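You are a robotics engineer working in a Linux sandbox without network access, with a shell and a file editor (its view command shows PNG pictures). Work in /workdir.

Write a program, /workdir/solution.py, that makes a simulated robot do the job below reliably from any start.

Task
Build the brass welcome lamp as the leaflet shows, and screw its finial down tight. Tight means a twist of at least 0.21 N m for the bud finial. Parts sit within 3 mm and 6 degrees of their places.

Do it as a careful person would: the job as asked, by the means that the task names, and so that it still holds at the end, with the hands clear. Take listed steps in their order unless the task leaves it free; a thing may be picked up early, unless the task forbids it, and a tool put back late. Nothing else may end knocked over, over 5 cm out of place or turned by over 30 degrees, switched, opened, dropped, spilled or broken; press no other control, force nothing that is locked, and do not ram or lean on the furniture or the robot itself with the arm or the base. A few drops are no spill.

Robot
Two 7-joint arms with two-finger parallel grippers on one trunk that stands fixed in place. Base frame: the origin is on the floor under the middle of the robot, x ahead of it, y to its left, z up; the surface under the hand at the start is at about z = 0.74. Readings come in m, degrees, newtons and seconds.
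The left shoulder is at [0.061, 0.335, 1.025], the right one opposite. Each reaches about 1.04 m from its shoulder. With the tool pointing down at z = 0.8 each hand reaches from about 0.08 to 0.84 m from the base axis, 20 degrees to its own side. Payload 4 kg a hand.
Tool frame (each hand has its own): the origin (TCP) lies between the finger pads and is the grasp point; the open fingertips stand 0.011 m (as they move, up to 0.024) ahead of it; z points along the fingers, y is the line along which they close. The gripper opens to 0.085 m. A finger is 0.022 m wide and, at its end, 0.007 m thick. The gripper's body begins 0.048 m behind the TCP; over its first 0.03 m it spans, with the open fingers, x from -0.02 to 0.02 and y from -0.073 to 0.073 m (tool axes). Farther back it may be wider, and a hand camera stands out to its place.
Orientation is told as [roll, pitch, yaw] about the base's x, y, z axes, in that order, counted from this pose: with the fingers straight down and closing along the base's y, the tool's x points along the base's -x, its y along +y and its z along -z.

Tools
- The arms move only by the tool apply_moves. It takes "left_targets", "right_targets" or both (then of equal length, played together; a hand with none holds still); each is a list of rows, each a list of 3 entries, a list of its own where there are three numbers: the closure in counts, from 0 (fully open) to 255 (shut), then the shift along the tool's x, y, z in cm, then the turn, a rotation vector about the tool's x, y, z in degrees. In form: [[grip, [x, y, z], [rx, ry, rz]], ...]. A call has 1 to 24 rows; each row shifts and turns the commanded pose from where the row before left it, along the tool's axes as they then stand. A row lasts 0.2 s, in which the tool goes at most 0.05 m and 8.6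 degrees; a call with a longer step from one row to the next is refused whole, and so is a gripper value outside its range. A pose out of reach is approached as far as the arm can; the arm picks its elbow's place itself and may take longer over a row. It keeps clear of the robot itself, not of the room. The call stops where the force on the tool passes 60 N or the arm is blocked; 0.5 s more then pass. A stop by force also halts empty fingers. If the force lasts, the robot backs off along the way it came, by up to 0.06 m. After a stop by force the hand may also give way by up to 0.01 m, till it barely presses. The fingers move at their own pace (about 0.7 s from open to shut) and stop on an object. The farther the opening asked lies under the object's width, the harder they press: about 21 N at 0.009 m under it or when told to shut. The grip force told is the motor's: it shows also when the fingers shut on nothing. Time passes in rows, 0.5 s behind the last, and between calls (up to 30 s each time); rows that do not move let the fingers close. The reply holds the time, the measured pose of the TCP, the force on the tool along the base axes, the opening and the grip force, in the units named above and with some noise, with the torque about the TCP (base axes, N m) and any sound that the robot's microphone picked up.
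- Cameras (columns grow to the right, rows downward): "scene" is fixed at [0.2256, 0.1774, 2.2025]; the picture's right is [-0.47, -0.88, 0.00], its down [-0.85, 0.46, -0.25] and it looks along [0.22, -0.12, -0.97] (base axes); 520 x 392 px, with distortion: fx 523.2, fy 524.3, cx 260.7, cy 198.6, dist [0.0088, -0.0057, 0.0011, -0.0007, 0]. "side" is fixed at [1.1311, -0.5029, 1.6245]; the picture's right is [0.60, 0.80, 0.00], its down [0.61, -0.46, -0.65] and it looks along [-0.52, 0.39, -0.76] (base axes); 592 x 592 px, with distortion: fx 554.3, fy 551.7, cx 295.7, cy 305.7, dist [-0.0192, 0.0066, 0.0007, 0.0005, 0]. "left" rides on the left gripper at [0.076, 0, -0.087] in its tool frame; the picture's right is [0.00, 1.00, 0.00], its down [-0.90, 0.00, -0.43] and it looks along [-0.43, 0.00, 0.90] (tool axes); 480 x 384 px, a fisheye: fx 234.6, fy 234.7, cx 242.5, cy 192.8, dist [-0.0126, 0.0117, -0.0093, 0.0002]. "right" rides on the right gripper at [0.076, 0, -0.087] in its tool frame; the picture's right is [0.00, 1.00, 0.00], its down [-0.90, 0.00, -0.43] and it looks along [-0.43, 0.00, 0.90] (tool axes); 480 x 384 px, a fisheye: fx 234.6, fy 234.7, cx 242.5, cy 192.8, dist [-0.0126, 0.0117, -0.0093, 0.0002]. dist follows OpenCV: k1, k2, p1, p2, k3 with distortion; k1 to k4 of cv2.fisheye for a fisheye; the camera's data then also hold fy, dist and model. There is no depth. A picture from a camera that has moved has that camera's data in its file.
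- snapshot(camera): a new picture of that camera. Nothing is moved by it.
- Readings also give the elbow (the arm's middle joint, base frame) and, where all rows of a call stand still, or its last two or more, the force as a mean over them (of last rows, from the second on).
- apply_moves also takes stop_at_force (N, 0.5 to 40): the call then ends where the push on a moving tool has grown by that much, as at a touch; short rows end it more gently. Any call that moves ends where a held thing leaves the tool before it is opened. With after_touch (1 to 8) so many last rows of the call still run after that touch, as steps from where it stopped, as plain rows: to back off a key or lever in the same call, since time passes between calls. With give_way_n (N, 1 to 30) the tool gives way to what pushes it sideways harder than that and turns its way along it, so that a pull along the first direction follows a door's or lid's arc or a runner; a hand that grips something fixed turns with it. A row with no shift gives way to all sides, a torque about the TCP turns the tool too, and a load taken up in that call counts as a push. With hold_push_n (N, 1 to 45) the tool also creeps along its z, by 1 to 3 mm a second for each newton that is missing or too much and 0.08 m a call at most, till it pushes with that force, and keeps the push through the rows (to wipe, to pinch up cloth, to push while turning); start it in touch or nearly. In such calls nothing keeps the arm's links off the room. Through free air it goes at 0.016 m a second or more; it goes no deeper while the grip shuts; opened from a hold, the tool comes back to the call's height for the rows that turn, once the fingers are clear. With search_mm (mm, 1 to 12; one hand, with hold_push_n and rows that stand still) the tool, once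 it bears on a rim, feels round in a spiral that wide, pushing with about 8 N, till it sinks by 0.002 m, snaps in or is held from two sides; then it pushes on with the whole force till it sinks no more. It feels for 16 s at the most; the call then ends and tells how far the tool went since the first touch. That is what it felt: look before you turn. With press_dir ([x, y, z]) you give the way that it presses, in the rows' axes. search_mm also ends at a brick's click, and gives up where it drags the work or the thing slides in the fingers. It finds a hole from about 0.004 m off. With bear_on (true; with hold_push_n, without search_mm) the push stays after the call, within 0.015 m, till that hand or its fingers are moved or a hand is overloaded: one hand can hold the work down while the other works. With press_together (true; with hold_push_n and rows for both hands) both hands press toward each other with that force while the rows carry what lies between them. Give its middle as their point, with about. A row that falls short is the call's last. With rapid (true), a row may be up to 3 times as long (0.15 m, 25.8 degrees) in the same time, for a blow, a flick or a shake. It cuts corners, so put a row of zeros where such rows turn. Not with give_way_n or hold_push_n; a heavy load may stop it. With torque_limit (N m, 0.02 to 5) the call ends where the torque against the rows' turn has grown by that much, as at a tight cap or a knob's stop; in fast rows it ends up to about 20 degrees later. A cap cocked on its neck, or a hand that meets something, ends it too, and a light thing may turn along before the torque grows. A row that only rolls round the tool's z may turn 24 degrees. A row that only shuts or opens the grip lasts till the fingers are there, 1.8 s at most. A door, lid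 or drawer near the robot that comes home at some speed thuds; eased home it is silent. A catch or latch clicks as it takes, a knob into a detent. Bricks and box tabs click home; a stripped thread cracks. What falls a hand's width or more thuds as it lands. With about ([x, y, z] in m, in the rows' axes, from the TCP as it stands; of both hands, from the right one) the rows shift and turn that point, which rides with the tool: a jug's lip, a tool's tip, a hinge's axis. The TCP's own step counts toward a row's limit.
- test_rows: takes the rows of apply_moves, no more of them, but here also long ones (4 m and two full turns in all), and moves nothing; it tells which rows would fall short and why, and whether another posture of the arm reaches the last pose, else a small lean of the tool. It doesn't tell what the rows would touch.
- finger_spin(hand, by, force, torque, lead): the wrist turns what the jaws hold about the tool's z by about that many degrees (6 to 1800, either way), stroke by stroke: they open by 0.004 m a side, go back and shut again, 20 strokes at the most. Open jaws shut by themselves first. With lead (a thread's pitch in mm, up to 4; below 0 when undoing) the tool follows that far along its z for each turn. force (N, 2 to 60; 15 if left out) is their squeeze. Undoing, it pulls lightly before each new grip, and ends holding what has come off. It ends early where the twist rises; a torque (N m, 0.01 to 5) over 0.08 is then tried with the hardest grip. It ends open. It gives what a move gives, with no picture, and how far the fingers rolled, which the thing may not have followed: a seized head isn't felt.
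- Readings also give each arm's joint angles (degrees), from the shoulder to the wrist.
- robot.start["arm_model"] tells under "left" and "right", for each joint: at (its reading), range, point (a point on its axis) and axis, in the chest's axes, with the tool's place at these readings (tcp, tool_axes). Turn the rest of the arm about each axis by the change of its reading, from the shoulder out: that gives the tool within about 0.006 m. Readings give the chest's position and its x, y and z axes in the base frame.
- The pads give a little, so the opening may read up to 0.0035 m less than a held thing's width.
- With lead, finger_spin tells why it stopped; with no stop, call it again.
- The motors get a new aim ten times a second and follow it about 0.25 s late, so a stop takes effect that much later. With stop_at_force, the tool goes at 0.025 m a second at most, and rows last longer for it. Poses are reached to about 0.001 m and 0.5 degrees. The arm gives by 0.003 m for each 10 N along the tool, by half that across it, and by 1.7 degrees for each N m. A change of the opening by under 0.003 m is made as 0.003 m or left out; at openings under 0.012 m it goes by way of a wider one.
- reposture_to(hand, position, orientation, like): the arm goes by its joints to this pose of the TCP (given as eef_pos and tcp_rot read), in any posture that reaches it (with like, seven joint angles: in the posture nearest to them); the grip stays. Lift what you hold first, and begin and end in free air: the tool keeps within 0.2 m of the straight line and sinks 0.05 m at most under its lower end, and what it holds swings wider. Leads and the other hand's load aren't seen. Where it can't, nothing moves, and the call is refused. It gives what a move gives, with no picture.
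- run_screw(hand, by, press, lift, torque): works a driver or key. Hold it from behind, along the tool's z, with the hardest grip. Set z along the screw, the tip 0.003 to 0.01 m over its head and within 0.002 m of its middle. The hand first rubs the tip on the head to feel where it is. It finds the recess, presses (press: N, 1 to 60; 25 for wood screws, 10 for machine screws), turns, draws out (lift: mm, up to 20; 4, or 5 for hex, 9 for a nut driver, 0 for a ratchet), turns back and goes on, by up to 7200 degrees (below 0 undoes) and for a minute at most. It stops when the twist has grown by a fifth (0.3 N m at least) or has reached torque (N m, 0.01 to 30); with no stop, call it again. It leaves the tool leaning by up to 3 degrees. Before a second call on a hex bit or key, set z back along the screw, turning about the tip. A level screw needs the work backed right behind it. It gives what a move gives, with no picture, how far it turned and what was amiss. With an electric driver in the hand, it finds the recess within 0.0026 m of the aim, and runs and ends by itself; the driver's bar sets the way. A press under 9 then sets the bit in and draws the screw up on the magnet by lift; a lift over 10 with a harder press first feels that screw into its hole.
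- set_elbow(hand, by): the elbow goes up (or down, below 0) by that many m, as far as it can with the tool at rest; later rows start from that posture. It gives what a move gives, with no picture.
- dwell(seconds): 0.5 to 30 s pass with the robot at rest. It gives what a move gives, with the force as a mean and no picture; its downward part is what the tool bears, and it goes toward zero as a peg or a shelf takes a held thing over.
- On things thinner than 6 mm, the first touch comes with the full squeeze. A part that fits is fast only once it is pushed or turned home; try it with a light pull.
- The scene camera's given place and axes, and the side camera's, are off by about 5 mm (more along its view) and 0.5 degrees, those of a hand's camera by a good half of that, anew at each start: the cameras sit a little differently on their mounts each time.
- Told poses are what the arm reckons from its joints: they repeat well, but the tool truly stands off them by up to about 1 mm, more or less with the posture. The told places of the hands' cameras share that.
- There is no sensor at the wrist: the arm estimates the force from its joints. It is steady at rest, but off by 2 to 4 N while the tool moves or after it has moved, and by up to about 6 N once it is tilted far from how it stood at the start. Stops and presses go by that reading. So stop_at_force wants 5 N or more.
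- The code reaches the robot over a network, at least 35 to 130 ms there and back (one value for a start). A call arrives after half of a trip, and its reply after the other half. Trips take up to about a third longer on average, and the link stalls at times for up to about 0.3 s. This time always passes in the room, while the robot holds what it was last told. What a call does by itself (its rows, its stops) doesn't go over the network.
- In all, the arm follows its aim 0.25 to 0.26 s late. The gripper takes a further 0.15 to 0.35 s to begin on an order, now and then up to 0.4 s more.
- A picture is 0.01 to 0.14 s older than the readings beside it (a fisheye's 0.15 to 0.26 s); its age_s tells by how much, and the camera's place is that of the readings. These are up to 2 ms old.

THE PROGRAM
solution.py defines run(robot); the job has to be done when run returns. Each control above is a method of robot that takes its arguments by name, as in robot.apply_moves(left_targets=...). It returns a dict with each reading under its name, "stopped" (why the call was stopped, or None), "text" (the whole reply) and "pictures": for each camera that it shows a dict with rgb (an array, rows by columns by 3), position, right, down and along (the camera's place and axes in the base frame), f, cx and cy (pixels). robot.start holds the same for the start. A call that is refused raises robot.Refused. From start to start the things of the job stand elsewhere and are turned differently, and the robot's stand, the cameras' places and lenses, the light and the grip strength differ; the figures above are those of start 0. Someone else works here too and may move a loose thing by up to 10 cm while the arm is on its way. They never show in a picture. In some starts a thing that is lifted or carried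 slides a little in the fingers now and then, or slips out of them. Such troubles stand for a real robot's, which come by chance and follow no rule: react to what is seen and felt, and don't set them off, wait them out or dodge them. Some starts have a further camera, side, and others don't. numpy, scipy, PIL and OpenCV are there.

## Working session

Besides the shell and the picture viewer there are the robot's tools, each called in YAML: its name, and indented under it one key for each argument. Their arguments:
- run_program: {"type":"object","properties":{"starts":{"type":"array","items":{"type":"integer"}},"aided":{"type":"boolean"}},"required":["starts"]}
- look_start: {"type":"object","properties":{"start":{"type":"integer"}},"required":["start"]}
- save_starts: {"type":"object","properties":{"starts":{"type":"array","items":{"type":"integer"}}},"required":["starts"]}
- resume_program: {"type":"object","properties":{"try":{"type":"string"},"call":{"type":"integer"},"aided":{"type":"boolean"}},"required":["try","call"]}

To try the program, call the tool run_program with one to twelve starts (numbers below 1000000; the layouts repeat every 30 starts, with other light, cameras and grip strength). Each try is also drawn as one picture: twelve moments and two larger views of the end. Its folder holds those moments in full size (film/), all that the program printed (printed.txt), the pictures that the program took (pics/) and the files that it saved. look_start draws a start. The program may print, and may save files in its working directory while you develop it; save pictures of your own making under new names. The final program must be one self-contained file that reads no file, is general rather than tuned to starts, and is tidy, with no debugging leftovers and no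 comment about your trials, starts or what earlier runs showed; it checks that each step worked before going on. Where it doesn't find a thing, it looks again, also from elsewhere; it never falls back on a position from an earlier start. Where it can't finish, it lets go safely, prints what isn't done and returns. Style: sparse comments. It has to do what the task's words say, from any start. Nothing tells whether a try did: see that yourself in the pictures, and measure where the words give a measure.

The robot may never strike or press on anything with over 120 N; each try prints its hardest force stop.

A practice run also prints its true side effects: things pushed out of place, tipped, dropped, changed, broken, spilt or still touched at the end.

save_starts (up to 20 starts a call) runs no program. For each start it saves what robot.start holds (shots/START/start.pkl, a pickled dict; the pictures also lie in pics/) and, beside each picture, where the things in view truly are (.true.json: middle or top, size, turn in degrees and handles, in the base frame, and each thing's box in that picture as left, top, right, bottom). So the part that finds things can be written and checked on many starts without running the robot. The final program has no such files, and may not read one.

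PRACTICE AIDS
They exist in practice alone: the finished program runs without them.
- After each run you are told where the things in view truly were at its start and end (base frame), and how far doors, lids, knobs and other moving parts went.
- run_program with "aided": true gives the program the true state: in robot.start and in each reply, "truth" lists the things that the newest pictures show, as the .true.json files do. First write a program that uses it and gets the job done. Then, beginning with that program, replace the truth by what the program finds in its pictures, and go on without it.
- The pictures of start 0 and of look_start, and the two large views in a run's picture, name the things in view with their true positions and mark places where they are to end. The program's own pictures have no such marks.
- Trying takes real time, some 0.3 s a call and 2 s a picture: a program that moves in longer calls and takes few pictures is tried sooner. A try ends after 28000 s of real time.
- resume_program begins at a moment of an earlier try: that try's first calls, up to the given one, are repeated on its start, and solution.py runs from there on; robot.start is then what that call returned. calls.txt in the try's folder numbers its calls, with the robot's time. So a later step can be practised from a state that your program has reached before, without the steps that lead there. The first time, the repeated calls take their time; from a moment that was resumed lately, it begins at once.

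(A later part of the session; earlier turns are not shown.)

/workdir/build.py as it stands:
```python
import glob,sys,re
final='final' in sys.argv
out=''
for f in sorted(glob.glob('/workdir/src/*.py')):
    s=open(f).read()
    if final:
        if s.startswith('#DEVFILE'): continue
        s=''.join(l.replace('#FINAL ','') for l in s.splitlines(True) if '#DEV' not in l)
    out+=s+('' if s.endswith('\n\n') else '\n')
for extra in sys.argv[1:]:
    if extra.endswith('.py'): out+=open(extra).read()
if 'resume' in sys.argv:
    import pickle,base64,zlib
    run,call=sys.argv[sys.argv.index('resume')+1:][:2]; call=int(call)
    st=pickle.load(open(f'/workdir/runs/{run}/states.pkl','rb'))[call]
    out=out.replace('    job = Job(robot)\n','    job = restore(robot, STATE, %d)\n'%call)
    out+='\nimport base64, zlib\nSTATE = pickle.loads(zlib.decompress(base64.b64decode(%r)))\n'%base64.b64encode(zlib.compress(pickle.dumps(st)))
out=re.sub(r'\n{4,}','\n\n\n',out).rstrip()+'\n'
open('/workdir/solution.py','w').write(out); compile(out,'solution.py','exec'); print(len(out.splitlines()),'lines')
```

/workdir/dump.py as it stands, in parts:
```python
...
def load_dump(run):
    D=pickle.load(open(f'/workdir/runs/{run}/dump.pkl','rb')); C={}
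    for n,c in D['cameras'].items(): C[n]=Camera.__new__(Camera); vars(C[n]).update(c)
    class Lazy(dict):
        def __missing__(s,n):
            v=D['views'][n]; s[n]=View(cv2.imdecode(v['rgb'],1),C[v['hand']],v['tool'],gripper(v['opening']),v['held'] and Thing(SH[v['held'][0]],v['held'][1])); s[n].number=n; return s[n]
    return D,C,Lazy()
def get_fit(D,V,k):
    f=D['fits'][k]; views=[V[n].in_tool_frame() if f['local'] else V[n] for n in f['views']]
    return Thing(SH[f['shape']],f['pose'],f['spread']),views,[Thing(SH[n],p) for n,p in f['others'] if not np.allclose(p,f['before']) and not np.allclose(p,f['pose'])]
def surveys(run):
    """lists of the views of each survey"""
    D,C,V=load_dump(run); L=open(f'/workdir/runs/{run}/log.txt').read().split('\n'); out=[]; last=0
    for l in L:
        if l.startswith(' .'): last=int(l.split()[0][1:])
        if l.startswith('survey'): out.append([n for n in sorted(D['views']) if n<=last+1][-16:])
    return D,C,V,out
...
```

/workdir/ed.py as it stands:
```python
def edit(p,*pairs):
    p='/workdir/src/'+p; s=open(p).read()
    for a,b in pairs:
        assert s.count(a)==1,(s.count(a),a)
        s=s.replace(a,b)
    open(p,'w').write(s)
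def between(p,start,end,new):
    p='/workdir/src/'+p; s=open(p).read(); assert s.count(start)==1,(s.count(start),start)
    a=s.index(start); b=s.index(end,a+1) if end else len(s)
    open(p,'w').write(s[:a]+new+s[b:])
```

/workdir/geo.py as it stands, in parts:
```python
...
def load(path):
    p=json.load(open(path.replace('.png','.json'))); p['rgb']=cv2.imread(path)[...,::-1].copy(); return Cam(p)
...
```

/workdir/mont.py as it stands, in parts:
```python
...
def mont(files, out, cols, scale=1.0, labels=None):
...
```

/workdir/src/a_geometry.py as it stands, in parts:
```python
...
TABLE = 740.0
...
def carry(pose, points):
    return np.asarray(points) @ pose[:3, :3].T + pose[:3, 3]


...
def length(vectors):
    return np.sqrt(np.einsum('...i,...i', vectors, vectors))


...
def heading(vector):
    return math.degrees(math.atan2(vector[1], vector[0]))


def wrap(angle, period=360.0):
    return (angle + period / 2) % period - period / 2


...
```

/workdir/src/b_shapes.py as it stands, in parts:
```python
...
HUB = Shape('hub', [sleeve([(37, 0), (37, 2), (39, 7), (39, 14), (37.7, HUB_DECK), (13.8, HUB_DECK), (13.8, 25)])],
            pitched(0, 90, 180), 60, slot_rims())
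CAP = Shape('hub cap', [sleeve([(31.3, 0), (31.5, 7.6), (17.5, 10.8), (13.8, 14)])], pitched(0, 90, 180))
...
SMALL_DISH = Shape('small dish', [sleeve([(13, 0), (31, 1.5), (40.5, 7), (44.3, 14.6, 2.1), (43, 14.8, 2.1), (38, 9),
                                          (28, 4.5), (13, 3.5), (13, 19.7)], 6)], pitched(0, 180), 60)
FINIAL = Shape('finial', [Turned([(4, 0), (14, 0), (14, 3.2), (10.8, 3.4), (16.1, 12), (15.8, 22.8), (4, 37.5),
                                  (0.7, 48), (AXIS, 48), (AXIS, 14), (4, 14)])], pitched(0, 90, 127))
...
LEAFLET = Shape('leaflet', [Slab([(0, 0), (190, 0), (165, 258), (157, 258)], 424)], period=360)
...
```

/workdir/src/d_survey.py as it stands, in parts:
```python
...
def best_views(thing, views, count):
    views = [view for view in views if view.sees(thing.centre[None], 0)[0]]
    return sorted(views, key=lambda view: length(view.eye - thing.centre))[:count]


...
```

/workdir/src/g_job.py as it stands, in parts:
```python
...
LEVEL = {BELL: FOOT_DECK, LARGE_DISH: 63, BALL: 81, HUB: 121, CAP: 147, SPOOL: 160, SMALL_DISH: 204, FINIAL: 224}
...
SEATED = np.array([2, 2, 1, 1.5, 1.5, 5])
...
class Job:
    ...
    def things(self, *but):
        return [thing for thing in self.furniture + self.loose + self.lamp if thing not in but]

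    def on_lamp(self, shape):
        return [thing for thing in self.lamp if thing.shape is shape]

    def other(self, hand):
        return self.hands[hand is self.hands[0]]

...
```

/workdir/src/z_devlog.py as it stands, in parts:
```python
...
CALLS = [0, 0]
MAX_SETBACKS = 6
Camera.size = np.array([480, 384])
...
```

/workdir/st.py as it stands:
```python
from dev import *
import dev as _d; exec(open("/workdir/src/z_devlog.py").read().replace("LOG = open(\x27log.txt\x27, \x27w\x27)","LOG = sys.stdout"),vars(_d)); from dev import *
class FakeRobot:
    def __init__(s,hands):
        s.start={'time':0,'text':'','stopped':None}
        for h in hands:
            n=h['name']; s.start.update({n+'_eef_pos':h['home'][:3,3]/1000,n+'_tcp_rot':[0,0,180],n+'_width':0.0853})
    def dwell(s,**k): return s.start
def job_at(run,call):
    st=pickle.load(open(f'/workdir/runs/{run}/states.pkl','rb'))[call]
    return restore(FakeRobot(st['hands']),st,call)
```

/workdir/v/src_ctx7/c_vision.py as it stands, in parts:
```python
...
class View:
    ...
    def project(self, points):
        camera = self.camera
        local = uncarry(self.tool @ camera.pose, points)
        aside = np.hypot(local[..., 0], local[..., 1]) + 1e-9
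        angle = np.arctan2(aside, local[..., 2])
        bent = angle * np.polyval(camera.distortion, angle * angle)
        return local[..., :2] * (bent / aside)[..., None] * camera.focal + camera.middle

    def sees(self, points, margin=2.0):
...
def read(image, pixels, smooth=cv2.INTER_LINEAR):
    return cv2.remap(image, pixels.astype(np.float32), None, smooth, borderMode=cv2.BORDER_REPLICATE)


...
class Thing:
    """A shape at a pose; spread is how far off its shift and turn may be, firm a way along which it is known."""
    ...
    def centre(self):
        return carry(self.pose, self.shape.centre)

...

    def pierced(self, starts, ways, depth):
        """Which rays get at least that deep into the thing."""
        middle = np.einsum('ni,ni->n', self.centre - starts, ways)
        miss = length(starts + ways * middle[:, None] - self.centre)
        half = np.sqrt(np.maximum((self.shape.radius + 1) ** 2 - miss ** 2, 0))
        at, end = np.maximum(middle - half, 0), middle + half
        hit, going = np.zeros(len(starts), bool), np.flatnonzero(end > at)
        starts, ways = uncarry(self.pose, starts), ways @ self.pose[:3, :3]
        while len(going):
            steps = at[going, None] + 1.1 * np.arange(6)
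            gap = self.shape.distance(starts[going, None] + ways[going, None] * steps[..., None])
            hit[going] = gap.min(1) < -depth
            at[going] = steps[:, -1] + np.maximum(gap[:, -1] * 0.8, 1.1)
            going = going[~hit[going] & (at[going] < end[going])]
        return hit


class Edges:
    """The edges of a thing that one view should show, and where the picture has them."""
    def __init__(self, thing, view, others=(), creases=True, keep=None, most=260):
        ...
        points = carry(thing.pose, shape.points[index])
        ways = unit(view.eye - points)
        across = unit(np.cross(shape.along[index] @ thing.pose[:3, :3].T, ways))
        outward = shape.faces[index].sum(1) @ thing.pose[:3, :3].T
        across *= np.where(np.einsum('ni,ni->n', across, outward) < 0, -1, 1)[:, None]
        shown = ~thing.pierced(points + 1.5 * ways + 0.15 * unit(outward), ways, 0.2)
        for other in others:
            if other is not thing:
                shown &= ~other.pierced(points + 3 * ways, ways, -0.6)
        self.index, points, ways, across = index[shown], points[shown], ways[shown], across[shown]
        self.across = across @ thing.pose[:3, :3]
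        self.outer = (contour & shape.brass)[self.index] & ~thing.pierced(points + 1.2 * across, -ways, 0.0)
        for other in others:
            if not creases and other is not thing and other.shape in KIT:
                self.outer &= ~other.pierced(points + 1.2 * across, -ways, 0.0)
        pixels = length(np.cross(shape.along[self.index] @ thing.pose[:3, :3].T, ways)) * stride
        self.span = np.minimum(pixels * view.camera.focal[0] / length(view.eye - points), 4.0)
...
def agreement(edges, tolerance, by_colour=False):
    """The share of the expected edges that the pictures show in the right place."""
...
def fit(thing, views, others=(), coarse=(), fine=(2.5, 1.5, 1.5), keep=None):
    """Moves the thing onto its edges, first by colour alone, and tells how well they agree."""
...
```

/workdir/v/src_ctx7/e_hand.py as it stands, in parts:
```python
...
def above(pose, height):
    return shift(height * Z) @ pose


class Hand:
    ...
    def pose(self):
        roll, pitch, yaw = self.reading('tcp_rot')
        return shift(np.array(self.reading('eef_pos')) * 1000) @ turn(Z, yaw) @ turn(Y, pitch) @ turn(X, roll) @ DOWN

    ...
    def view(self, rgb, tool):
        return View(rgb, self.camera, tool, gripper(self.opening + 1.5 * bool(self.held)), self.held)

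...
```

```bash
cd /workdir && cat > t35.py <<'E'
from dump import *
import glob
rows=[]
for d in sorted(glob.glob('runs/032*')+glob.glob('runs/028*')+glob.glob('runs/025_start[07]')):
    run=d[5:]; D,C,V=load_dump(run)
    for k,f in enumerate(D['fits']):
        if f['tag']=='confirm' and f['score']>0.3:
            t,views,others=get_fit(D,V,k); e=Edges(t,views[-1],others); a=agreement([e],0.8)
            rows.append((round(a,2),run,k,f['shape'],len(views),round(e.span.sum()),round(f['score'],2)))
    V.clear()
rows.sort()
for r in rows[:16]: print(r)
print(len(rows), sorted(r[5] for r in rows)[:20])
E
python3 t35.py; python3 dump.py 032_start42 4 9
```

```text
(np.float64(0.1), '025_start0', 24, 'large dish', 3, 569, np.float64(0.6))
(np.float64(0.37), '025_start0', 250, 'oil cup', 3, 527, np.float64(0.46))
(np.float64(0.39), '032_start49', 260, 'oil cup', 3, 424, np.float64(0.49))
(np.float64(0.48), '032_start45', 174, 'finial', 3, 329, np.float64(0.58))
(np.float64(0.5), '032_start49', 259, 'oil cup', 2, 289, np.float64(0.54))
(np.float64(0.51), '025_start0', 239, 'oil cup', 3, 531, np.float64(0.68))
(np.float64(0.51), '032_start45', 1, 'foot', 3, 1241, np.float64(0.6))
(np.float64(0.52), '032_start42', 6, 'foot', 3, 1245, np.float64(0.6))
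(np.float64(0.53), '032_start42', 209, 'finial', 3, 339, np.float64(0.62))
(np.float64(0.54), '025_start0', 249, 'oil cup', 2, 207, np.float64(0.51))
(np.float64(0.54), '032_start42', 1, 'foot', 3, 1241, np.float64(0.61))
(np.float64(0.54), '032_start49', 10, 'foot', 3, 1238, np.float64(0.61))
(np.float64(0.54), '032_start49', 249, 'oil cup', 3, 548, np.float64(0.65))
(np.float64(0.55), '025_start0', 10, 'foot', 3, 1238, np.float64(0.63))
(np.float64(0.55), '028_start11', 10, 'foot', 3, 1232, np.float64(0.62))
(np.float64(0.56), '032_start47', 10, 'foot', 3, 1235, np.float64(0.63))
397 [77, 101, 126, 134, 135, 137, 138, 140, 140, 142, 143, 144, 149, 149, 156, 156, 156, 158, 159, 159]
```

View /workdir/v/d.png

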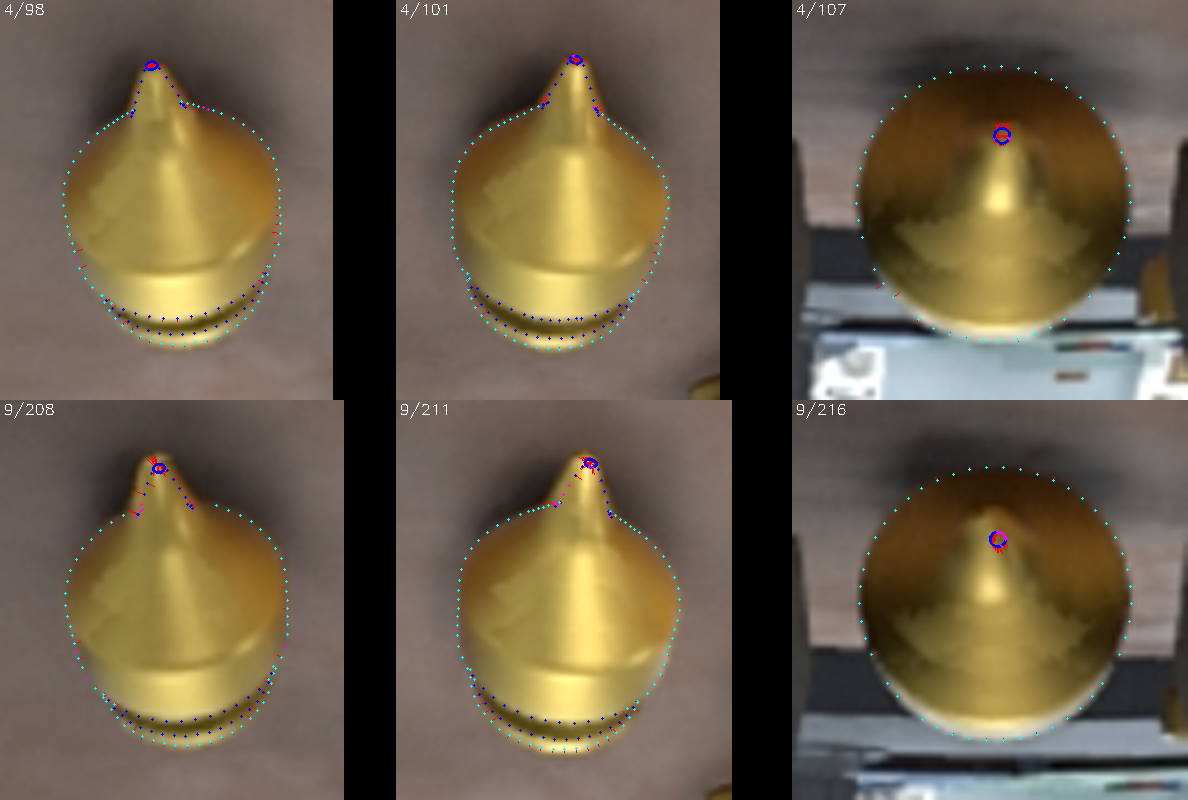

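```bash
cd /workdir && cat > t36.py <<'E'
from st import *
import dump
D,C,V=dump.load_dump('032_start42'); job=job_at('032_start42',89)
t,views,others=dump.get_fit(D,V,4)
allo=[o for o in job.things() if o.shape is not FINIAL]
print(agreement([Edges(t,views[-1],allo)],0.8),[(o.shape.name,round(agreement([Edges(t,views[-1],[o])],0.8),2)) for o in allo if agreement([Edges(t,views[-1],[o])],0.8)<0.6])
E
python3 t36.py; python3 - <<'E'
from ed import *
edit('c_vision.py',
('''    def pierced(self, starts, ways, depth):
        """Which rays get at least that deep into the thing."""''','''    def pierced(self, starts, ways, depth, far=math.inf):
        """Which rays of that length get at least that deep into the thing."""'''),
("at, end = np.maximum(middle - half, 0), middle + half","at, end = np.maximum(middle - half, 0), np.minimum(middle + half, far)"),
("shown &= ~other.pierced(points + 3 * ways, ways, -0.6)","shown &= ~other.pierced(points + 3 * ways, ways, -0.6, length(view.eye - points))"))
E
python3 t36.py; cat mont.py | head -20
```

```text
0.0 [('leaflet', np.float64(0.0))]
0.7226365369404293 []
import sys, cv2, numpy as np
def mont(files, out, cols, scale=1.0, labels=None):
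    ims=[cv2.imread(f) if isinstance(f,str) else f for f in files]
    ims=[cv2.resize(i,None,fx=scale,fy=scale,interpolation=cv2.INTER_CUBIC if scale>=1 else cv2.INTER_AREA) for i in ims]
    h=max(i.shape[0] for i in ims); w=max(i.shape[1] for i in ims)
    rows=(len(ims)+cols-1)//cols
    M=np.zeros((rows*h,cols*w,3),np.uint8)
    for k,i in enumerate(ims):
        r,c=divmod(k,cols); M[r*h:r*h+i.shape[0],c*w:c*w+i.shape[1]]=i
        l=labels[k] if labels else (files[k][-28:] if isinstance(files[k],str) else '')
        cv2.putText(M,str(l),(c*w+3,r*h+14),0,0.45,(0,255,255),1)
    cv2.imwrite(out,M)
if __name__=='__main__':
    mont(sys.argv[4:],sys.argv[1],int(sys.argv[2]),float(sys.argv[3]))
```

```bash
cd /workdir && cat > fin.py <<'E'
"""python3 fin.py NNN : close views of the finished lamps -> v/f.png, and refits of the upper parts"""
from st import *
import dump,glob
ims=[];labels=[]
for d in sorted(g for a in sys.argv[1:] for g in glob.glob(f'runs/{a}*')):
    run=d[5:]
    try: S=pickle.load(open(d+'/states.pkl','rb')); D,C,V,SV=dump.surveys(run)
    except Exception as e: print(run,e); continue
    job=job_at(run,max(S)); views=[V[n] for n in SV[-1]]; foot=job.lamp[0]; out=[]
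    mid=Thing(HUB,above(foot.pose,150))
    for part in job.lamp:
        if part.shape in (CAP,SMALL_DISH,FINIAL):
            t=Thing(part.shape,part.pose,SEATED); s=fit(t,best_views(part,views,6),job.things(part),fine=(4,2.5,1.5,1.5))
            out.append('%s %.2f dz %.1f'%(part.shape.name,s,t.pose[2,3]-TABLE-LEVEL[part.shape]))
            if part.shape is SMALL_DISH: out.append('angle %.1f'%wrap(heading(t.pose[:3,0])-heading(job.on_lamp(HUB)[0].pose[:3,0])-30,60))
    print(run,len(job.lamp),'; '.join(out))
    bv=best_views(mid,views,8)
    for v in (bv[0],bv[4]):
        c=v.project(mid.centre[None])[0]; r=1.25*105*v.camera.focal[0]/length(v.eye-mid.centre)
        M=np.array([[150/r,0,150-c[0]*150/r],[0,150/r,150-c[1]*150/r]])
        ims.append(cv2.warpAffine(v.rgb[...,::-1],M,(300,300),flags=cv2.INTER_CUBIC)); labels.append(run)
mont(ims,'v/f.png',4,1.0,labels)
E
python3 fin.py 032
```

```text
032_start42 21 hub cap 0.64 dz -0.7; small dish 0.74 dz -0.2; angle -0.3; finial 0.63 dz 0.1Traceback (most recent call last):
  File "/workdir/fin.py", line 18, in <module>
    for v in (bv[0],bv[4]):
                    ~~^^^
IndexError: list index out of range
```

View /workdir/v/f.png

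```text
The path /workdir/v/f.png does not exist. Please provide a valid path.
```

```bash
cd /workdir && sed -i 's/bv\[4\]/bv[min(3,len(bv)-1)]/' fin.py && python3 fin.py 032
```

```text
032_start42 21 hub cap 0.64 dz -0.7; small dish 0.74 dz -0.2; angle -0.3; finial 0.63 dz 0.1
032_start45 21 hub cap 0.64 dz -0.2; small dish 0.70 dz 0.0; angle -0.2; finial 0.61 dz -0.5
032_start47 21 hub cap 0.68 dz -0.8; small dish 0.71 dz 0.1; angle 0.1; finial 0.64 dz -0.9
032_start49 21 hub cap 0.68 dz -1.1; small dish 0.75 dz -0.5; angle 0.4; finial 0.62 dz -0.7
```

View /workdir/v/f.png

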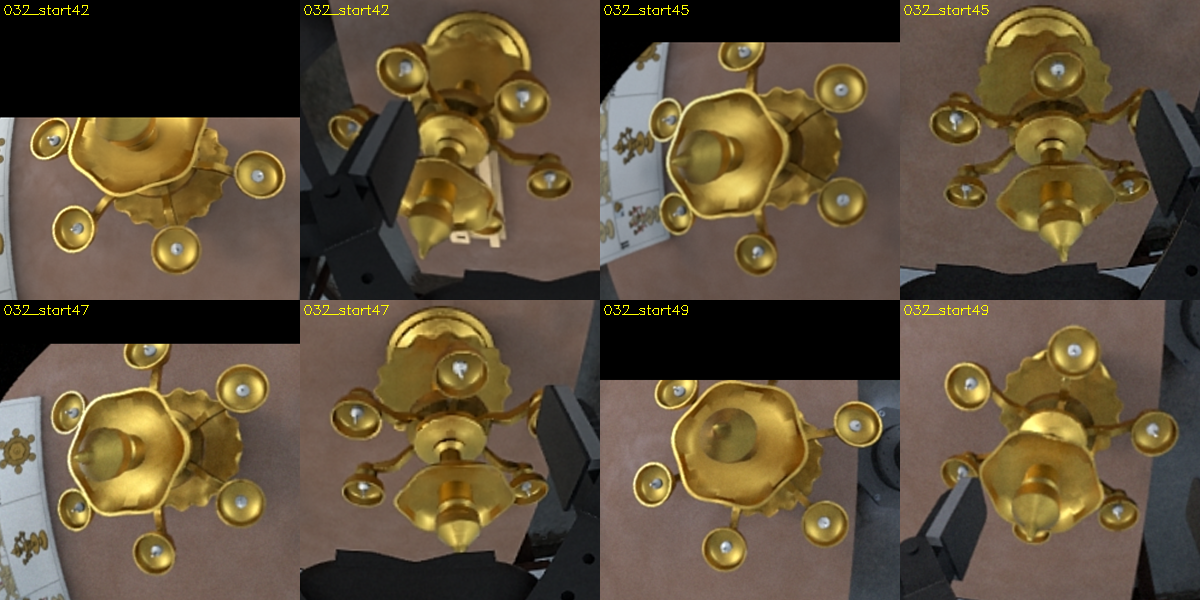

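```bash
cd /workdir && ls v | head -80; cat leaf.py | head -40
```

```text
B5.pkl
a.png
b.png
c.png
d.png
f.png
leaflet.png
m12r.pkl
m6.pkl
mounts.pkl
src_ctx4
src_ctx5
src_ctx7
t21.pkl
world_011_start1.pkl
world_011_start3.pkl
world_011_start4.pkl
world_011_start6.pkl
world_011_start7.pkl
from geo import *
import glob
o=np.array([0.8602,0.1392,0.7445]); up=np.array([0.16,-0.0014,0.255]); up/=np.linalg.norm(up); rt=np.array([-0.0146,-0.419,0]); rt-=up*(rt@up); rt/=np.linalg.norm(rt)
s=0.0002
U,V=np.meshgrid(np.arange(0,0.42,s),np.arange(0.3,0,-s))
P=o+U[...,None]*rt+V[...,None]*up
best=np.full(U.shape,1e9); M=np.zeros(U.shape+(3,),np.uint8)
cells=[]
for f in sorted(glob.glob('runs/005_start0/pics/*.png'))[4:]:
    c=load(f); uv=c.proj(P).astype(np.float32)
    I=cv2.remap(c.rgb,uv[...,0],uv[...,1],cv2.INTER_CUBIC)
    d=np.linalg.norm(P-c.p,axis=-1)+((uv[...,1]>220)|(uv[...,1]<10))*1
    cells.append((I,d))
for r,(v0,v1) in enumerate(((0,0.113),(0.113,0.205),(0.205,0.3))):
    for k in range(5):
        sl=(slice(int(v0/s),int(v1/s)),slice(int(k*0.084/s),int((k+1)*0.084/s)))
        I,d=min(cells,key=lambda c:c[1][sl].mean()); M[sl]=np.clip(I[sl]*(200/np.percentile(I[sl],80)),0,255)
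cv2.imwrite('v/a.png',M[...,::-1])
```

View /workdir/v/leaflet.png

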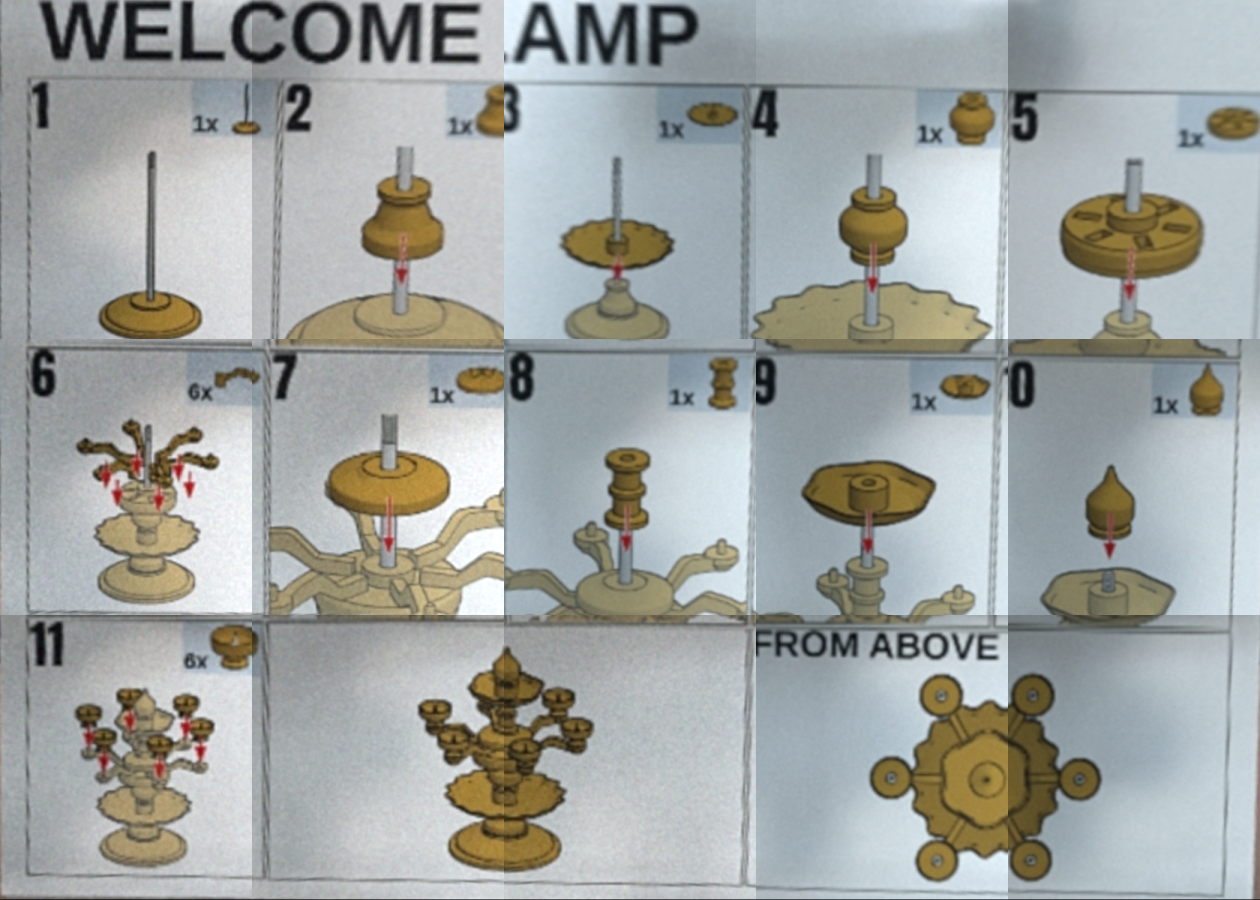

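```bash
cd /workdir && cat > t37.py <<'E'
from st import *
import dump,glob
ims=[];labels=[]
for d in sorted(g for a in sys.argv[1:] for g in glob.glob(f'runs/{a}*')):
    run=d[5:]
    try: S=pickle.load(open(d+'/states.pkl','rb')); D,C,V,SV=dump.surveys(run)
    except Exception as e: continue
    job=job_at(run,max(S)); views=[V[n] for n in SV[0]]
    L=[f for f in job.furniture if f.shape is LEAFLET]
    if not L: print(run,'no leaflet'); continue
    s=0.7; U,W=np.meshgrid(np.arange(212,-212,-s),np.arange(300,0,-s))
    P=carry(L[0].pose,np.stack([W*157/302,U,W*258/302],-1))
    best=np.full(U.shape,1e9); M=np.zeros(U.shape+(3,),np.uint8)
    for v in views:
        ok=v.sees(P.reshape(-1,3)).reshape(U.shape); dd=np.where(ok,length(P-v.eye),1e9)
        I=read(v.rgb,v.project(P),cv2.INTER_CUBIC); m=dd<best; M[m]=I[m]; best[m]=dd[m]
    ims.append(M[...,::-1]); labels.append(run)
mont(ims,'v/f.png',2,1.0,labels)
E
python3 t37.py 032
```

```text
(no output)
```

View /workdir/v/f.png

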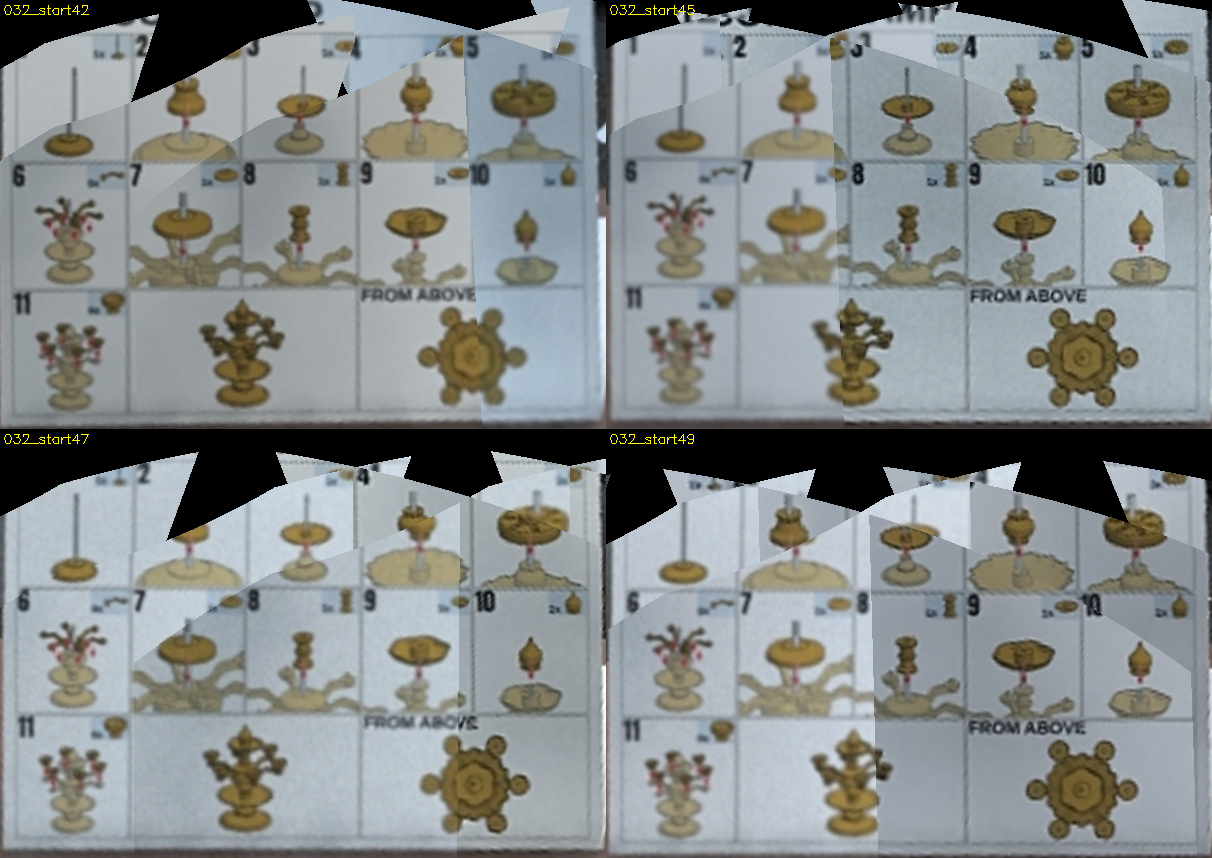

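```bash
cd /workdir && sed -i 's/MAX_SETBACKS = 6/MAX_SETBACKS = 10/' src/z_devlog.py && python3 build.py && cp -r src v/src_ctx7b; free -m; df -h /workdir | tail -1
```

```text
2113 lines
               total        used        free      shared  buff/cache   available
Mem:            3984         367        3000          13         856        3617
Swap:              0           0           0
/dev/vda        252G  4.7G   77G   6% /
```

run_program:
  starts: [43,44,46,48,50,51]

```text
start 43: the program ran to its end; ended at 2956 s after 1865 calls; force stops 0; side effects: none; picture: runs/033_start43/film.png
truly, at the start (base frame, m): lamp foot middle [0.642, -0.077, 0.858], turned -90.0 degrees; bell sleeve middle [0.759, -0.076, 0.758], turned -74.0 degrees; large drip dish middle [0.692, 0.121, 0.749], turned 26.0 degrees; ball sleeve middle [0.598, 0.269, 0.76], turned -107.0 degrees; arm hub middle [0.522, 0.357, 0.752], turned 93.0 degrees; lamp arm middle [0.445, -0.08, 0.75], turned 136.0 degrees; oil cup middle [0.626, -0.196, 0.753], turned -34.0 degrees; lamp arm middle [0.44, 0.037, 0.75], turned -164.0 degrees; oil cup middle [0.548, -0.185, 0.753], turned 179.0 degrees; lamp arm middle [0.441, -0.489, 0.75], turned 126.0 degrees; oil cup middle [0.648, -0.275, 0.753], turned -63.0 degrees; lamp arm middle [0.753, -0.239, 0.75], turned 35.0 degrees; oil cup middle [0.753, -0.4, 0.753], turned 90.0 degrees; lamp arm middle [0.87, -0.385, 0.75], turned -44.0 degrees; oil cup middle [0.759, -0.148, 0.753], turned 113.0 degrees; lamp arm middle [0.582, -0.592, 0.75], turned -162.0 degrees
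truly, at the end (base frame, m): lamp foot middle [0.583, -0.013, 0.858], turned -84.0 degrees; bell sleeve middle [0.582, -0.012, 0.785], turned -57.0 degrees; large drip dish middle [0.582, -0.013, 0.812], turned 22.0 degrees; ball sleeve middle [0.583, -0.012, 0.841], turned -103.0 degrees; arm hub middle [0.582, -0.013, 0.873], turned 88.0 degrees; lamp arm middle [0.635, 0.014, 0.883], turned 28.0 degrees; oil cup middle [0.58, -0.102, 0.906], turned 9.0 degrees; lamp arm middle [0.532, 0.018, 0.883], turned 148.0 degrees; oil cup middle [0.586, 0.075, 0.906], turned 132.0 degrees; lamp arm middle [0.53, -0.041, 0.883], turned -152.0 degrees; oil cup middle [0.658, -0.061, 0.906], turned -58.0 degrees; lamp arm middle [0.581, -0.073, 0.883], turned -92.0 degrees; oil cup middle [0.729, -0.395, 0.756], turned 90.0 degrees; lamp arm middle [0.632, -0.045, 0.883], turned -32.0 degrees; oil cup middle [0.505, -0.055, 0.906], turned 144.0 degrees; lamp arm middle [0.584, 0.046, 0.883], turned 88.0 degrees
Stopped: dev limit
Not done: oil cup: 1 not on the lamp

start 44: the program ran to its end; ended at 2210 s after 1425 calls; force stops 0; side effects: none; picture: runs/033_start44/film.png
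truly, at the start (base frame, m): lamp foot middle [0.676, 0.024, 0.858], turned -92.0 degrees; bell sleeve middle [0.946, 0.356, 0.758], turned -68.0 degrees; large drip dish middle [0.785, 0.235, 0.749], turned 75.0 degrees; ball sleeve middle [0.586, 0.171, 0.76], turned -7.0 degrees; arm hub middle [0.587, 0.426, 0.752], turned 43.0 degrees; lamp arm middle [0.711, -0.084, 0.75], turned 17.0 degrees; oil cup middle [0.855, -0.142, 0.753], turned 104.0 degrees; lamp arm middle [0.679, -0.198, 0.75], turned -96.0 degrees; oil cup middle [0.533, -0.037, 0.753], turned 151.0 degrees; lamp arm middle [0.489, -0.128, 0.75], turned -136.0 degrees; oil cup middle [0.707, -0.483, 0.753], turned 88.0 degrees; lamp arm middle [0.593, -0.28, 0.765], turned 0.0 degrees; oil cup middle [0.47, 0.046, 0.753], turned -90.0 degrees; lamp arm middle [0.792, -0.237, 0.75], turned 154.0 degrees; oil cup middle [0.619, -0.097, 0.753], turned 115.0 degrees; lamp arm middle [0.567, -0.367, 0.761], turned 119.0 degrees
truly, at the end (base frame, m): lamp foot middle [0.549, 0.066, 0.858], turned -86.0 degrees; bell sleeve middle [0.549, 0.065, 0.785], turned -128.0 degrees; large drip dish middle [0.549, 0.066, 0.812], turned 67.0 degrees; ball sleeve middle [0.549, 0.065, 0.841], turned -19.0 degrees; arm hub middle [0.549, 0.065, 0.873], turned 43.0 degrees; lamp arm middle [0.606, 0.048, 0.883], turned -17.0 degrees; oil cup middle [0.634, 0.041, 0.906], turned 162.0 degrees; lamp arm middle [0.536, 0.123, 0.883], turned 103.0 degrees; oil cup middle [0.569, -0.021, 0.906], turned 138.0 degrees; lamp arm middle [0.592, 0.105, 0.883], turned 43.0 degrees; oil cup middle [0.465, 0.091, 0.906], turned 106.0 degrees; lamp arm middle [0.562, 0.008, 0.883], turned -76.0 degrees; oil cup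 middle [0.613, 0.126, 0.906], turned -77.0 degrees; lamp arm middle [0.492, 0.083, 0.883], turned 163.0 degrees; oil cup middle [0.485, 0.005, 0.906], turned 113.0 degrees; lamp arm middle [0.505, 0.025, 0.883], turned -137.0 degrees
The lamp is built and its finial is tight.

start 46: the program ran to its end; ended at 1848 s after 1195 calls; force stops 0; side effects: none; picture: runs/033_start46/film.png
truly, at the start (base frame, m): lamp foot middle [0.601, -0.045, 0.858], turned -104.0 degrees; bell sleeve middle [0.46, 0.216, 0.758], turned -90.0 degrees; large drip dish middle [0.654, 0.135, 0.749], turned -91.0 degrees; ball sleeve middle [0.488, 0.081, 0.76], turned -85.0 degrees; arm hub middle [0.482, 0.39, 0.752], turned 77.0 degrees; lamp arm middle [0.506, -0.289, 0.765], turned 57.0 degrees; oil cup middle [0.404, 0.061, 0.753], turned 27.0 degrees; lamp arm middle [0.414, -0.148, 0.75], turned 84.0 degrees; oil cup middle [0.712, -0.527, 0.753], turned -155.0 degrees; lamp arm middle [0.469, -0.083, 0.75], turned -77.0 degrees; oil cup middle [0.736, -0.133, 0.753], turned -51.0 degrees; lamp arm middle [0.518, -0.54, 0.75], turned 145.0 degrees; oil cup middle [0.609, -0.425, 0.753], turned 60.0 degrees; lamp arm middle [0.384, -0.383, 0.75], turned 42.0 degrees; oil cup middle [0.663, -0.277, 0.753], turned 160.0 degrees; lamp arm middle [0.617, -0.522, 0.75], turned -148.0 degrees
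truly, at the end (base frame, m): lamp foot middle [0.568, -0.041, 0.858], turned -100.0 degrees; bell sleeve middle [0.567, -0.042, 0.785], turned -72.0 degrees; large drip dish middle [0.568, -0.041, 0.812], turned -90.0 degrees; ball sleeve middle [0.567, -0.04, 0.841], turned -69.0 degrees; arm hub middle [0.568, -0.041, 0.873], turned -1.0 degrees; lamp arm middle [0.509, -0.039, 0.883], turned 178.0 degrees; oil cup middle [0.613, 0.035, 0.906], turned 74.0 degrees; lamp arm middle [0.54, 0.011, 0.883], turned 119.0 degrees; oil cup middle [0.524, -0.118, 0.906], turned -36.0 degrees; lamp arm middle [0.598, -0.092, 0.883], turned -60.0 degrees; oil cup middle [0.479, -0.038, 0.906], turned -109.0 degrees; lamp arm middle [0.539, -0.092, 0.883], turned -120.0 degrees; oil cup middle [0.657, -0.041, 0.906], turned 57.0 degrees; lamp arm middle [0.628, -0.041, 0.883], turned -1.0 degrees; oil cup middle [0.526, 0.037, 0.906], turned 130.0 degrees; lamp arm middle [0.598, 0.01, 0.883], turned 59.0 degrees
The lamp is built and its finial is tight.

start 48: the program ran to its end; ended at 1035 s after 707 calls; force stops 0; side effects: none; picture: runs/033_start48/film.png
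truly, at the start (base frame, m): lamp foot middle [0.579, 0.104, 0.858], turned -85.0 degrees; bell sleeve middle [0.426, 0.102, 0.758], turned 68.0 degrees; large drip dish middle [0.688, 0.284, 0.749], turned 174.0 degrees; ball sleeve middle [0.447, 0.285, 0.76], turned 159.0 degrees; arm hub middle [0.399, 0.389, 0.752], turned -67.0 degrees; lamp arm middle [0.639, -0.098, 0.75], turned -147.0 degrees; oil cup middle [0.707, -0.182, 0.753], turned -166.0 degrees; lamp arm middle [0.854, -0.287, 0.75], turned -15.0 degrees; oil cup middle [0.432, -0.04, 0.753], turned -99.0 degrees; lamp arm middle [0.368, -0.121, 0.75], turned 20.0 degrees; oil cup middle [0.662, -0.249, 0.753], turned 82.0 degrees; lamp arm middle [0.469, -0.429, 0.75], turned 172.0 degrees; oil cup middle [0.587, -0.272, 0.753], turned 99.0 degrees; lamp arm middle [0.725, -0.078, 0.75], turned 49.0 degrees; oil cup middle [0.641, -0.014, 0.753], turned 105.0 degrees; lamp arm middle [0.405, -0.215, 0.75], turned -108.0 degrees
truly, at the end (base frame, m): lamp foot middle [0.524, 0.097, 0.858], turned -84.0 degrees; bell sleeve middle [0.524, 0.096, 0.785], turned 8.0 degrees; large drip dish middle [0.641, 0.173, 0.749], turned 111.0 degrees; ball sleeve middle [0.447, 0.285, 0.76], turned 159.0 degrees; arm hub middle [0.399, 0.389, 0.752], turned -67.0 degrees; lamp arm middle [0.639, -0.098, 0.75], turned -147.0 degrees; oil cup middle [0.707, -0.182, 0.753], turned -166.0 degrees; lamp arm middle [0.854, -0.287, 0.75], turned -15.0 degrees; oil cup middle [0.432, -0.04, 0.753], turned -99.0 degrees; lamp arm middle [0.368, -0.121, 0.75], turned 20.0 degrees; oil cup middle [0.662, -0.249, 0.753], turned 82.0 degrees; lamp arm middle [0.469, -0.429, 0.75], turned 172.0 degrees; oil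 cup middle [0.587, -0.272, 0.753], turned 99.0 degrees; lamp arm middle [0.725, -0.078, 0.75], turned 49.0 degrees; oil cup middle [0.641, -0.014, 0.753], turned 105.0 degrees; lamp arm middle [0.405, -0.215, 0.75], turned -108.0 degrees
Stopped: the large dish lies where neither hand can take it
Not done: large dish: 1 not on the lamp; ball sleeve: 1 not on the lamp; hub: 1 not on the lamp; arm: 6 not on the lamp; hub cap: 1 not on the lamp; spool sleeve: 1 not on the lamp; small dish: 1 not on the lamp; finial: 1 not on the lamp; oil cup: 6 not on the lamp; finial: not tight

start 50: the program ran to its end; ended at 2061 s after 1401 calls; force stops 0; side effects: none; picture: runs/033_start50/film.png
truly, at the start (base frame, m): lamp foot middle [0.526, 0.055, 0.858], turned 176.0 degrees; bell sleeve middle [0.362, 0.174, 0.758], turned -94.0 degrees; large drip dish middle [0.611, 0.265, 0.749], turned 84.0 degrees; ball sleeve middle [0.358, 0.028, 0.76], turned 119.0 degrees; arm hub middle [0.451, 0.417, 0.752], turned -14.0 degrees; lamp arm middle [0.56, -0.309, 0.75], turned 87.0 degrees; oil cup middle [0.605, -0.216, 0.753], turned -147.0 degrees; lamp arm middle [0.443, -0.2, 0.765], turned 0.0 degrees; oil cup middle [0.437, -0.454, 0.753], turned 65.0 degrees; lamp arm middle [0.618, -0.087, 0.75], turned 77.0 degrees; oil cup middle [0.692, -0.08, 0.753], turned 14.0 degrees; lamp arm middle [0.326, -0.08, 0.75], turned 167.0 degrees; oil cup middle [0.673, 0.071, 0.753], turned 15.0 degrees; lamp arm middle [0.323, -0.16, 0.75], turned 81.0 degrees; oil cup middle [0.515, -0.089, 0.753], turned -107.0 degrees; lamp arm middle [0.466, -0.374, 0.76], turned -175.0 degrees
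truly, at the end (base frame, m): lamp foot middle [0.526, 0.055, 0.858], turned 176.0 degrees; bell sleeve middle [0.526, 0.054, 0.785], turned -49.0 degrees; large drip dish middle [0.526, 0.055, 0.812], turned 68.0 degrees; ball sleeve middle [0.526, 0.055, 0.841], turned 105.0 degrees; arm hub middle [0.526, 0.055, 0.873], turned 106.0 degrees; lamp arm middle [0.543, -0.002, 0.883], turned -74.0 degrees; oil cup middle [0.502, 0.14, 0.906], turned -86.0 degrees; lamp arm middle [0.584, 0.041, 0.883], turned -14.0 degrees; oil cup middle [0.464, -0.008, 0.906], turned 17.0 degrees; lamp arm middle [0.485, 0.012, 0.883], turned -135.0 degrees; oil cup middle [0.612, 0.033, 0.906], turned 33.0 degrees; lamp arm middle [0.51, 0.112, 0.883], turned 105.0 degrees; oil cup middle [0.587, 0.119, 0.906], turned -168.0 degrees; lamp arm middle [0.469, 0.07, 0.883], turned 166.0 degrees; oil cup middle [0.44, 0.076, 0.906], turned -61.0 degrees; lamp arm middle [0.567, 0.098, 0.883], turned 46.0 degrees
The lamp is built and its finial is tight.

start 51: the program ran to its end; ended at 1789 s after 1184 calls; force stops 0; side effects: none; picture: runs/033_start51/film.png
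truly, at the start (base frame, m): lamp foot middle [0.509, 0.045, 0.858], turned -3.0 degrees; bell sleeve middle [0.543, 0.533, 0.758], turned -31.0 degrees; large drip dish middle [0.687, 0.218, 0.749], turned -158.0 degrees; ball sleeve middle [0.502, 0.171, 0.76], turned 29.0 degrees; arm hub middle [0.481, 0.291, 0.752], turned -131.0 degrees; lamp arm middle [0.591, -0.144, 0.75], turned -173.0 degrees; oil cup middle [0.587, -0.252, 0.753], turned -20.0 degrees; lamp arm middle [0.631, -0.048, 0.75], turned 70.0 degrees; oil cup middle [0.736, -0.273, 0.753], turned -135.0 degrees; lamp arm middle [0.831, -0.299, 0.75], turned 27.0 degrees; oil cup middle [0.582, -0.346, 0.753], turned -152.0 degrees; lamp arm middle [0.373, -0.174, 0.75], turned -143.0 degrees; oil cup middle [0.693, -0.167, 0.753], turned -25.0 degrees; lamp arm middle [0.463, -0.222, 0.763], turned 145.0 degrees; oil cup middle [0.707, -0.029, 0.753], turned -16.0 degrees; lamp arm middle [0.351, -0.051, 0.75], turned -62.0 degrees
truly, at the end (base frame, m): lamp foot middle [0.509, 0.045, 0.858], turned -3.0 degrees; bell sleeve middle [0.509, 0.044, 0.785], turned -97.0 degrees; large drip dish middle [0.51, 0.045, 0.812], turned 180.0 degrees; ball sleeve middle [0.509, 0.045, 0.841], turned 39.0 degrees; arm hub middle [0.509, 0.045, 0.873], turned -104.0 degrees; lamp arm middle [0.495, -0.012, 0.883], turned -104.0 degrees; oil cup middle [0.531, 0.131, 0.906], turned -33.0 degrees; lamp arm middle [0.523, 0.102, 0.883], turned 76.0 degrees; oil cup middle [0.574, -0.016, 0.906], turned -89.0 degrees; lamp arm middle [0.566, 0.062, 0.883], turned 16.0 degrees; oil cup middle [0.488, -0.041, 0.906], turned -105.0 degrees; lamp arm middle [0.466, 0.086, 0.883], turned 136.0 degrees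; oil cup middle [0.425, 0.021, 0.906], turned -4.0 degrees; lamp arm middle [0.552, 0.004, 0.883], turned -44.0 degrees; oil cup middle [0.594, 0.07, 0.906], turned -75.0 degrees; lamp arm middle [0.453, 0.029, 0.883], turned -164.0 degrees
The lamp is built and its finial is tight.
```

```bash
cd /workdir && python3 rep.py 033; python3 fin.py 033
```

```text
033_start43 placed 19 cpu 263 clock 2872 MB 408 | survey21 aside:finial slid(large dish@170) slid(ball sleeve@215) aside:arm aside:arm 
   [599] arm: SETBACK the right hand lost what it held  survey11 peck(arm@677)+ aside:finial TIGHT True -0.2 
   [1153] oil cup: SETBACK the right hand lost what it held  survey2 aside:oil cup 
   [1271] oil cup: SETBACK the right hand lost what it held  survey1 aside:oil cup 
   [1347] oil cup: SETBACK the oil cup has moved  survey1 aside:oil cup 
   [1419] oil cup: SETBACK the oil cup is not where it was expected  survey1 aside:oil cup 
   [1490] oil cup: SETBACK the oil cup is not where it was expected  survey1 aside:oil cup 
   [1561] oil cup: SETBACK the oil cup is not where it was expected  survey1 aside:oil cup 
   [1634] oil cup: SETBACK the oil cup has moved  survey1 aside:oil cup 
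   [1706] oil cup: SETBACK the oil cup has moved  survey1 aside:oil cup 
   [1777] oil cup: SETBACK the oil cup is not where it was expected  survey1 aside:oil cup 
   [1848] oil cup: SETBACK the oil cup is not where it was expected 
033_start44 placed 20 cpu 110 clock 2255 MB 287 | survey21 aside:oil cup aside:spool sleeve aside:finial 
   [151] bell sleeve: SETBACK the fingers did not shut on the finial  survey21 peck(arm@464)+ peck(arm@516)++ slid(arm@582) aside:finial TIGHT False -0. TIGHT False -0. TIGHT False -0. TIGHT False -0. TIGHT False -0. TIGHT False -1. TIGHT True -0.9 survey0
033_start46 placed 20 cpu 48 clock 1777 MB 277 | survey21 peck(arm@396)++ aside:arm aside:arm slid(arm@564) slid(small dish@698) aside:finial TIGHT True -0.9 peck(oil cup@859)++ slid(oil cup@1007) slid(oil cup@1007) survey0
033_start48 placed 1 cpu 129 clock 773 MB 325 | survey21 aside:bell sleeve 
   [60] bell sleeve: SETBACK the bell sleeve is not where it was expected  survey21 aside:bell sleeve slid(bell sleeve@124) aside:finial 
   [182] bell sleeve: SETBACK the finial has moved  survey21 aside:finial slid(bell sleeve@255) slid(bell sleeve@288) slid(large dish@331) 
   [331] large dish: SETBACK the large dish is not where it was expected  survey19 
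   [424] large dish: SETBACK the large dish lies where neither hand can take it  survey19 
   [481] large dish: SETBACK the large dish lies where neither hand can take it  survey19 
   [537] large dish: SETBACK the large dish lies where neither hand can take it  survey19 
   [593] large dish: SETBACK the large dish lies where neither hand can take it  survey19 
   [649] large dish: SETBACK the large dish lies where neither hand can take it  survey19 
   [705] large dish: SETBACK the large dish lies where neither hand can take it 
033_start50 placed 20 cpu 94 clock 2078 MB 357 | survey21 slid(ball sleeve@152) slid(ball sleeve@152) slid(arm@247) slid(arm@335) peck(arm@335)++ peck(arm@437)+ aside:oil cup aside:arm aside:finial TIGHT True -1.0 
   [875] oil cup: SETBACK the left hand lost what it held  survey5 slid(oil cup@952) 
   [952] oil cup: SETBACK the right hand lost what it held  survey5 aside:oil cup slid(oil cup@1208) 
   [1208] oil cup: SETBACK the oil cup is not where it was expected  survey1 survey0
033_start51 placed 20 cpu 61 clock 1800 MB 280 | survey21 aside:finial 
   [94] bell sleeve: SETBACK the bell sleeve is not where it was expected  survey21 slid(bell sleeve@156) aside:arm peck(arm@592)+ slid(small dish@739) TIGHT True -0.9 slid(oil cup@1042) survey0
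033_start43 20 hub cap 0.64 dz -0.5; small dish 0.74 dz -0.1; angle -0.5; finial 0.65 dz -0.5
033_start44 21 hub cap 0.59 dz 1.0; small dish 0.71 dz -0.2; angle -1.4; finial 0.64 dz -0.1
033_start46 21 hub cap 0.62 dz -1.1; small dish 0.74 dz -0.4; angle 0.6; finial 0.62 dz -0.9
033_start48 2 
033_start50 21 hub cap 0.70 dz -0.2; small dish 0.73 dz -0.4; angle -0.8; finial 0.59 dz -1.0
033_start51 21 hub cap 0.66 dz -0.9; small dish 0.67 dz -0.4; angle -0.8; finial 0.58 dz -0.4
```

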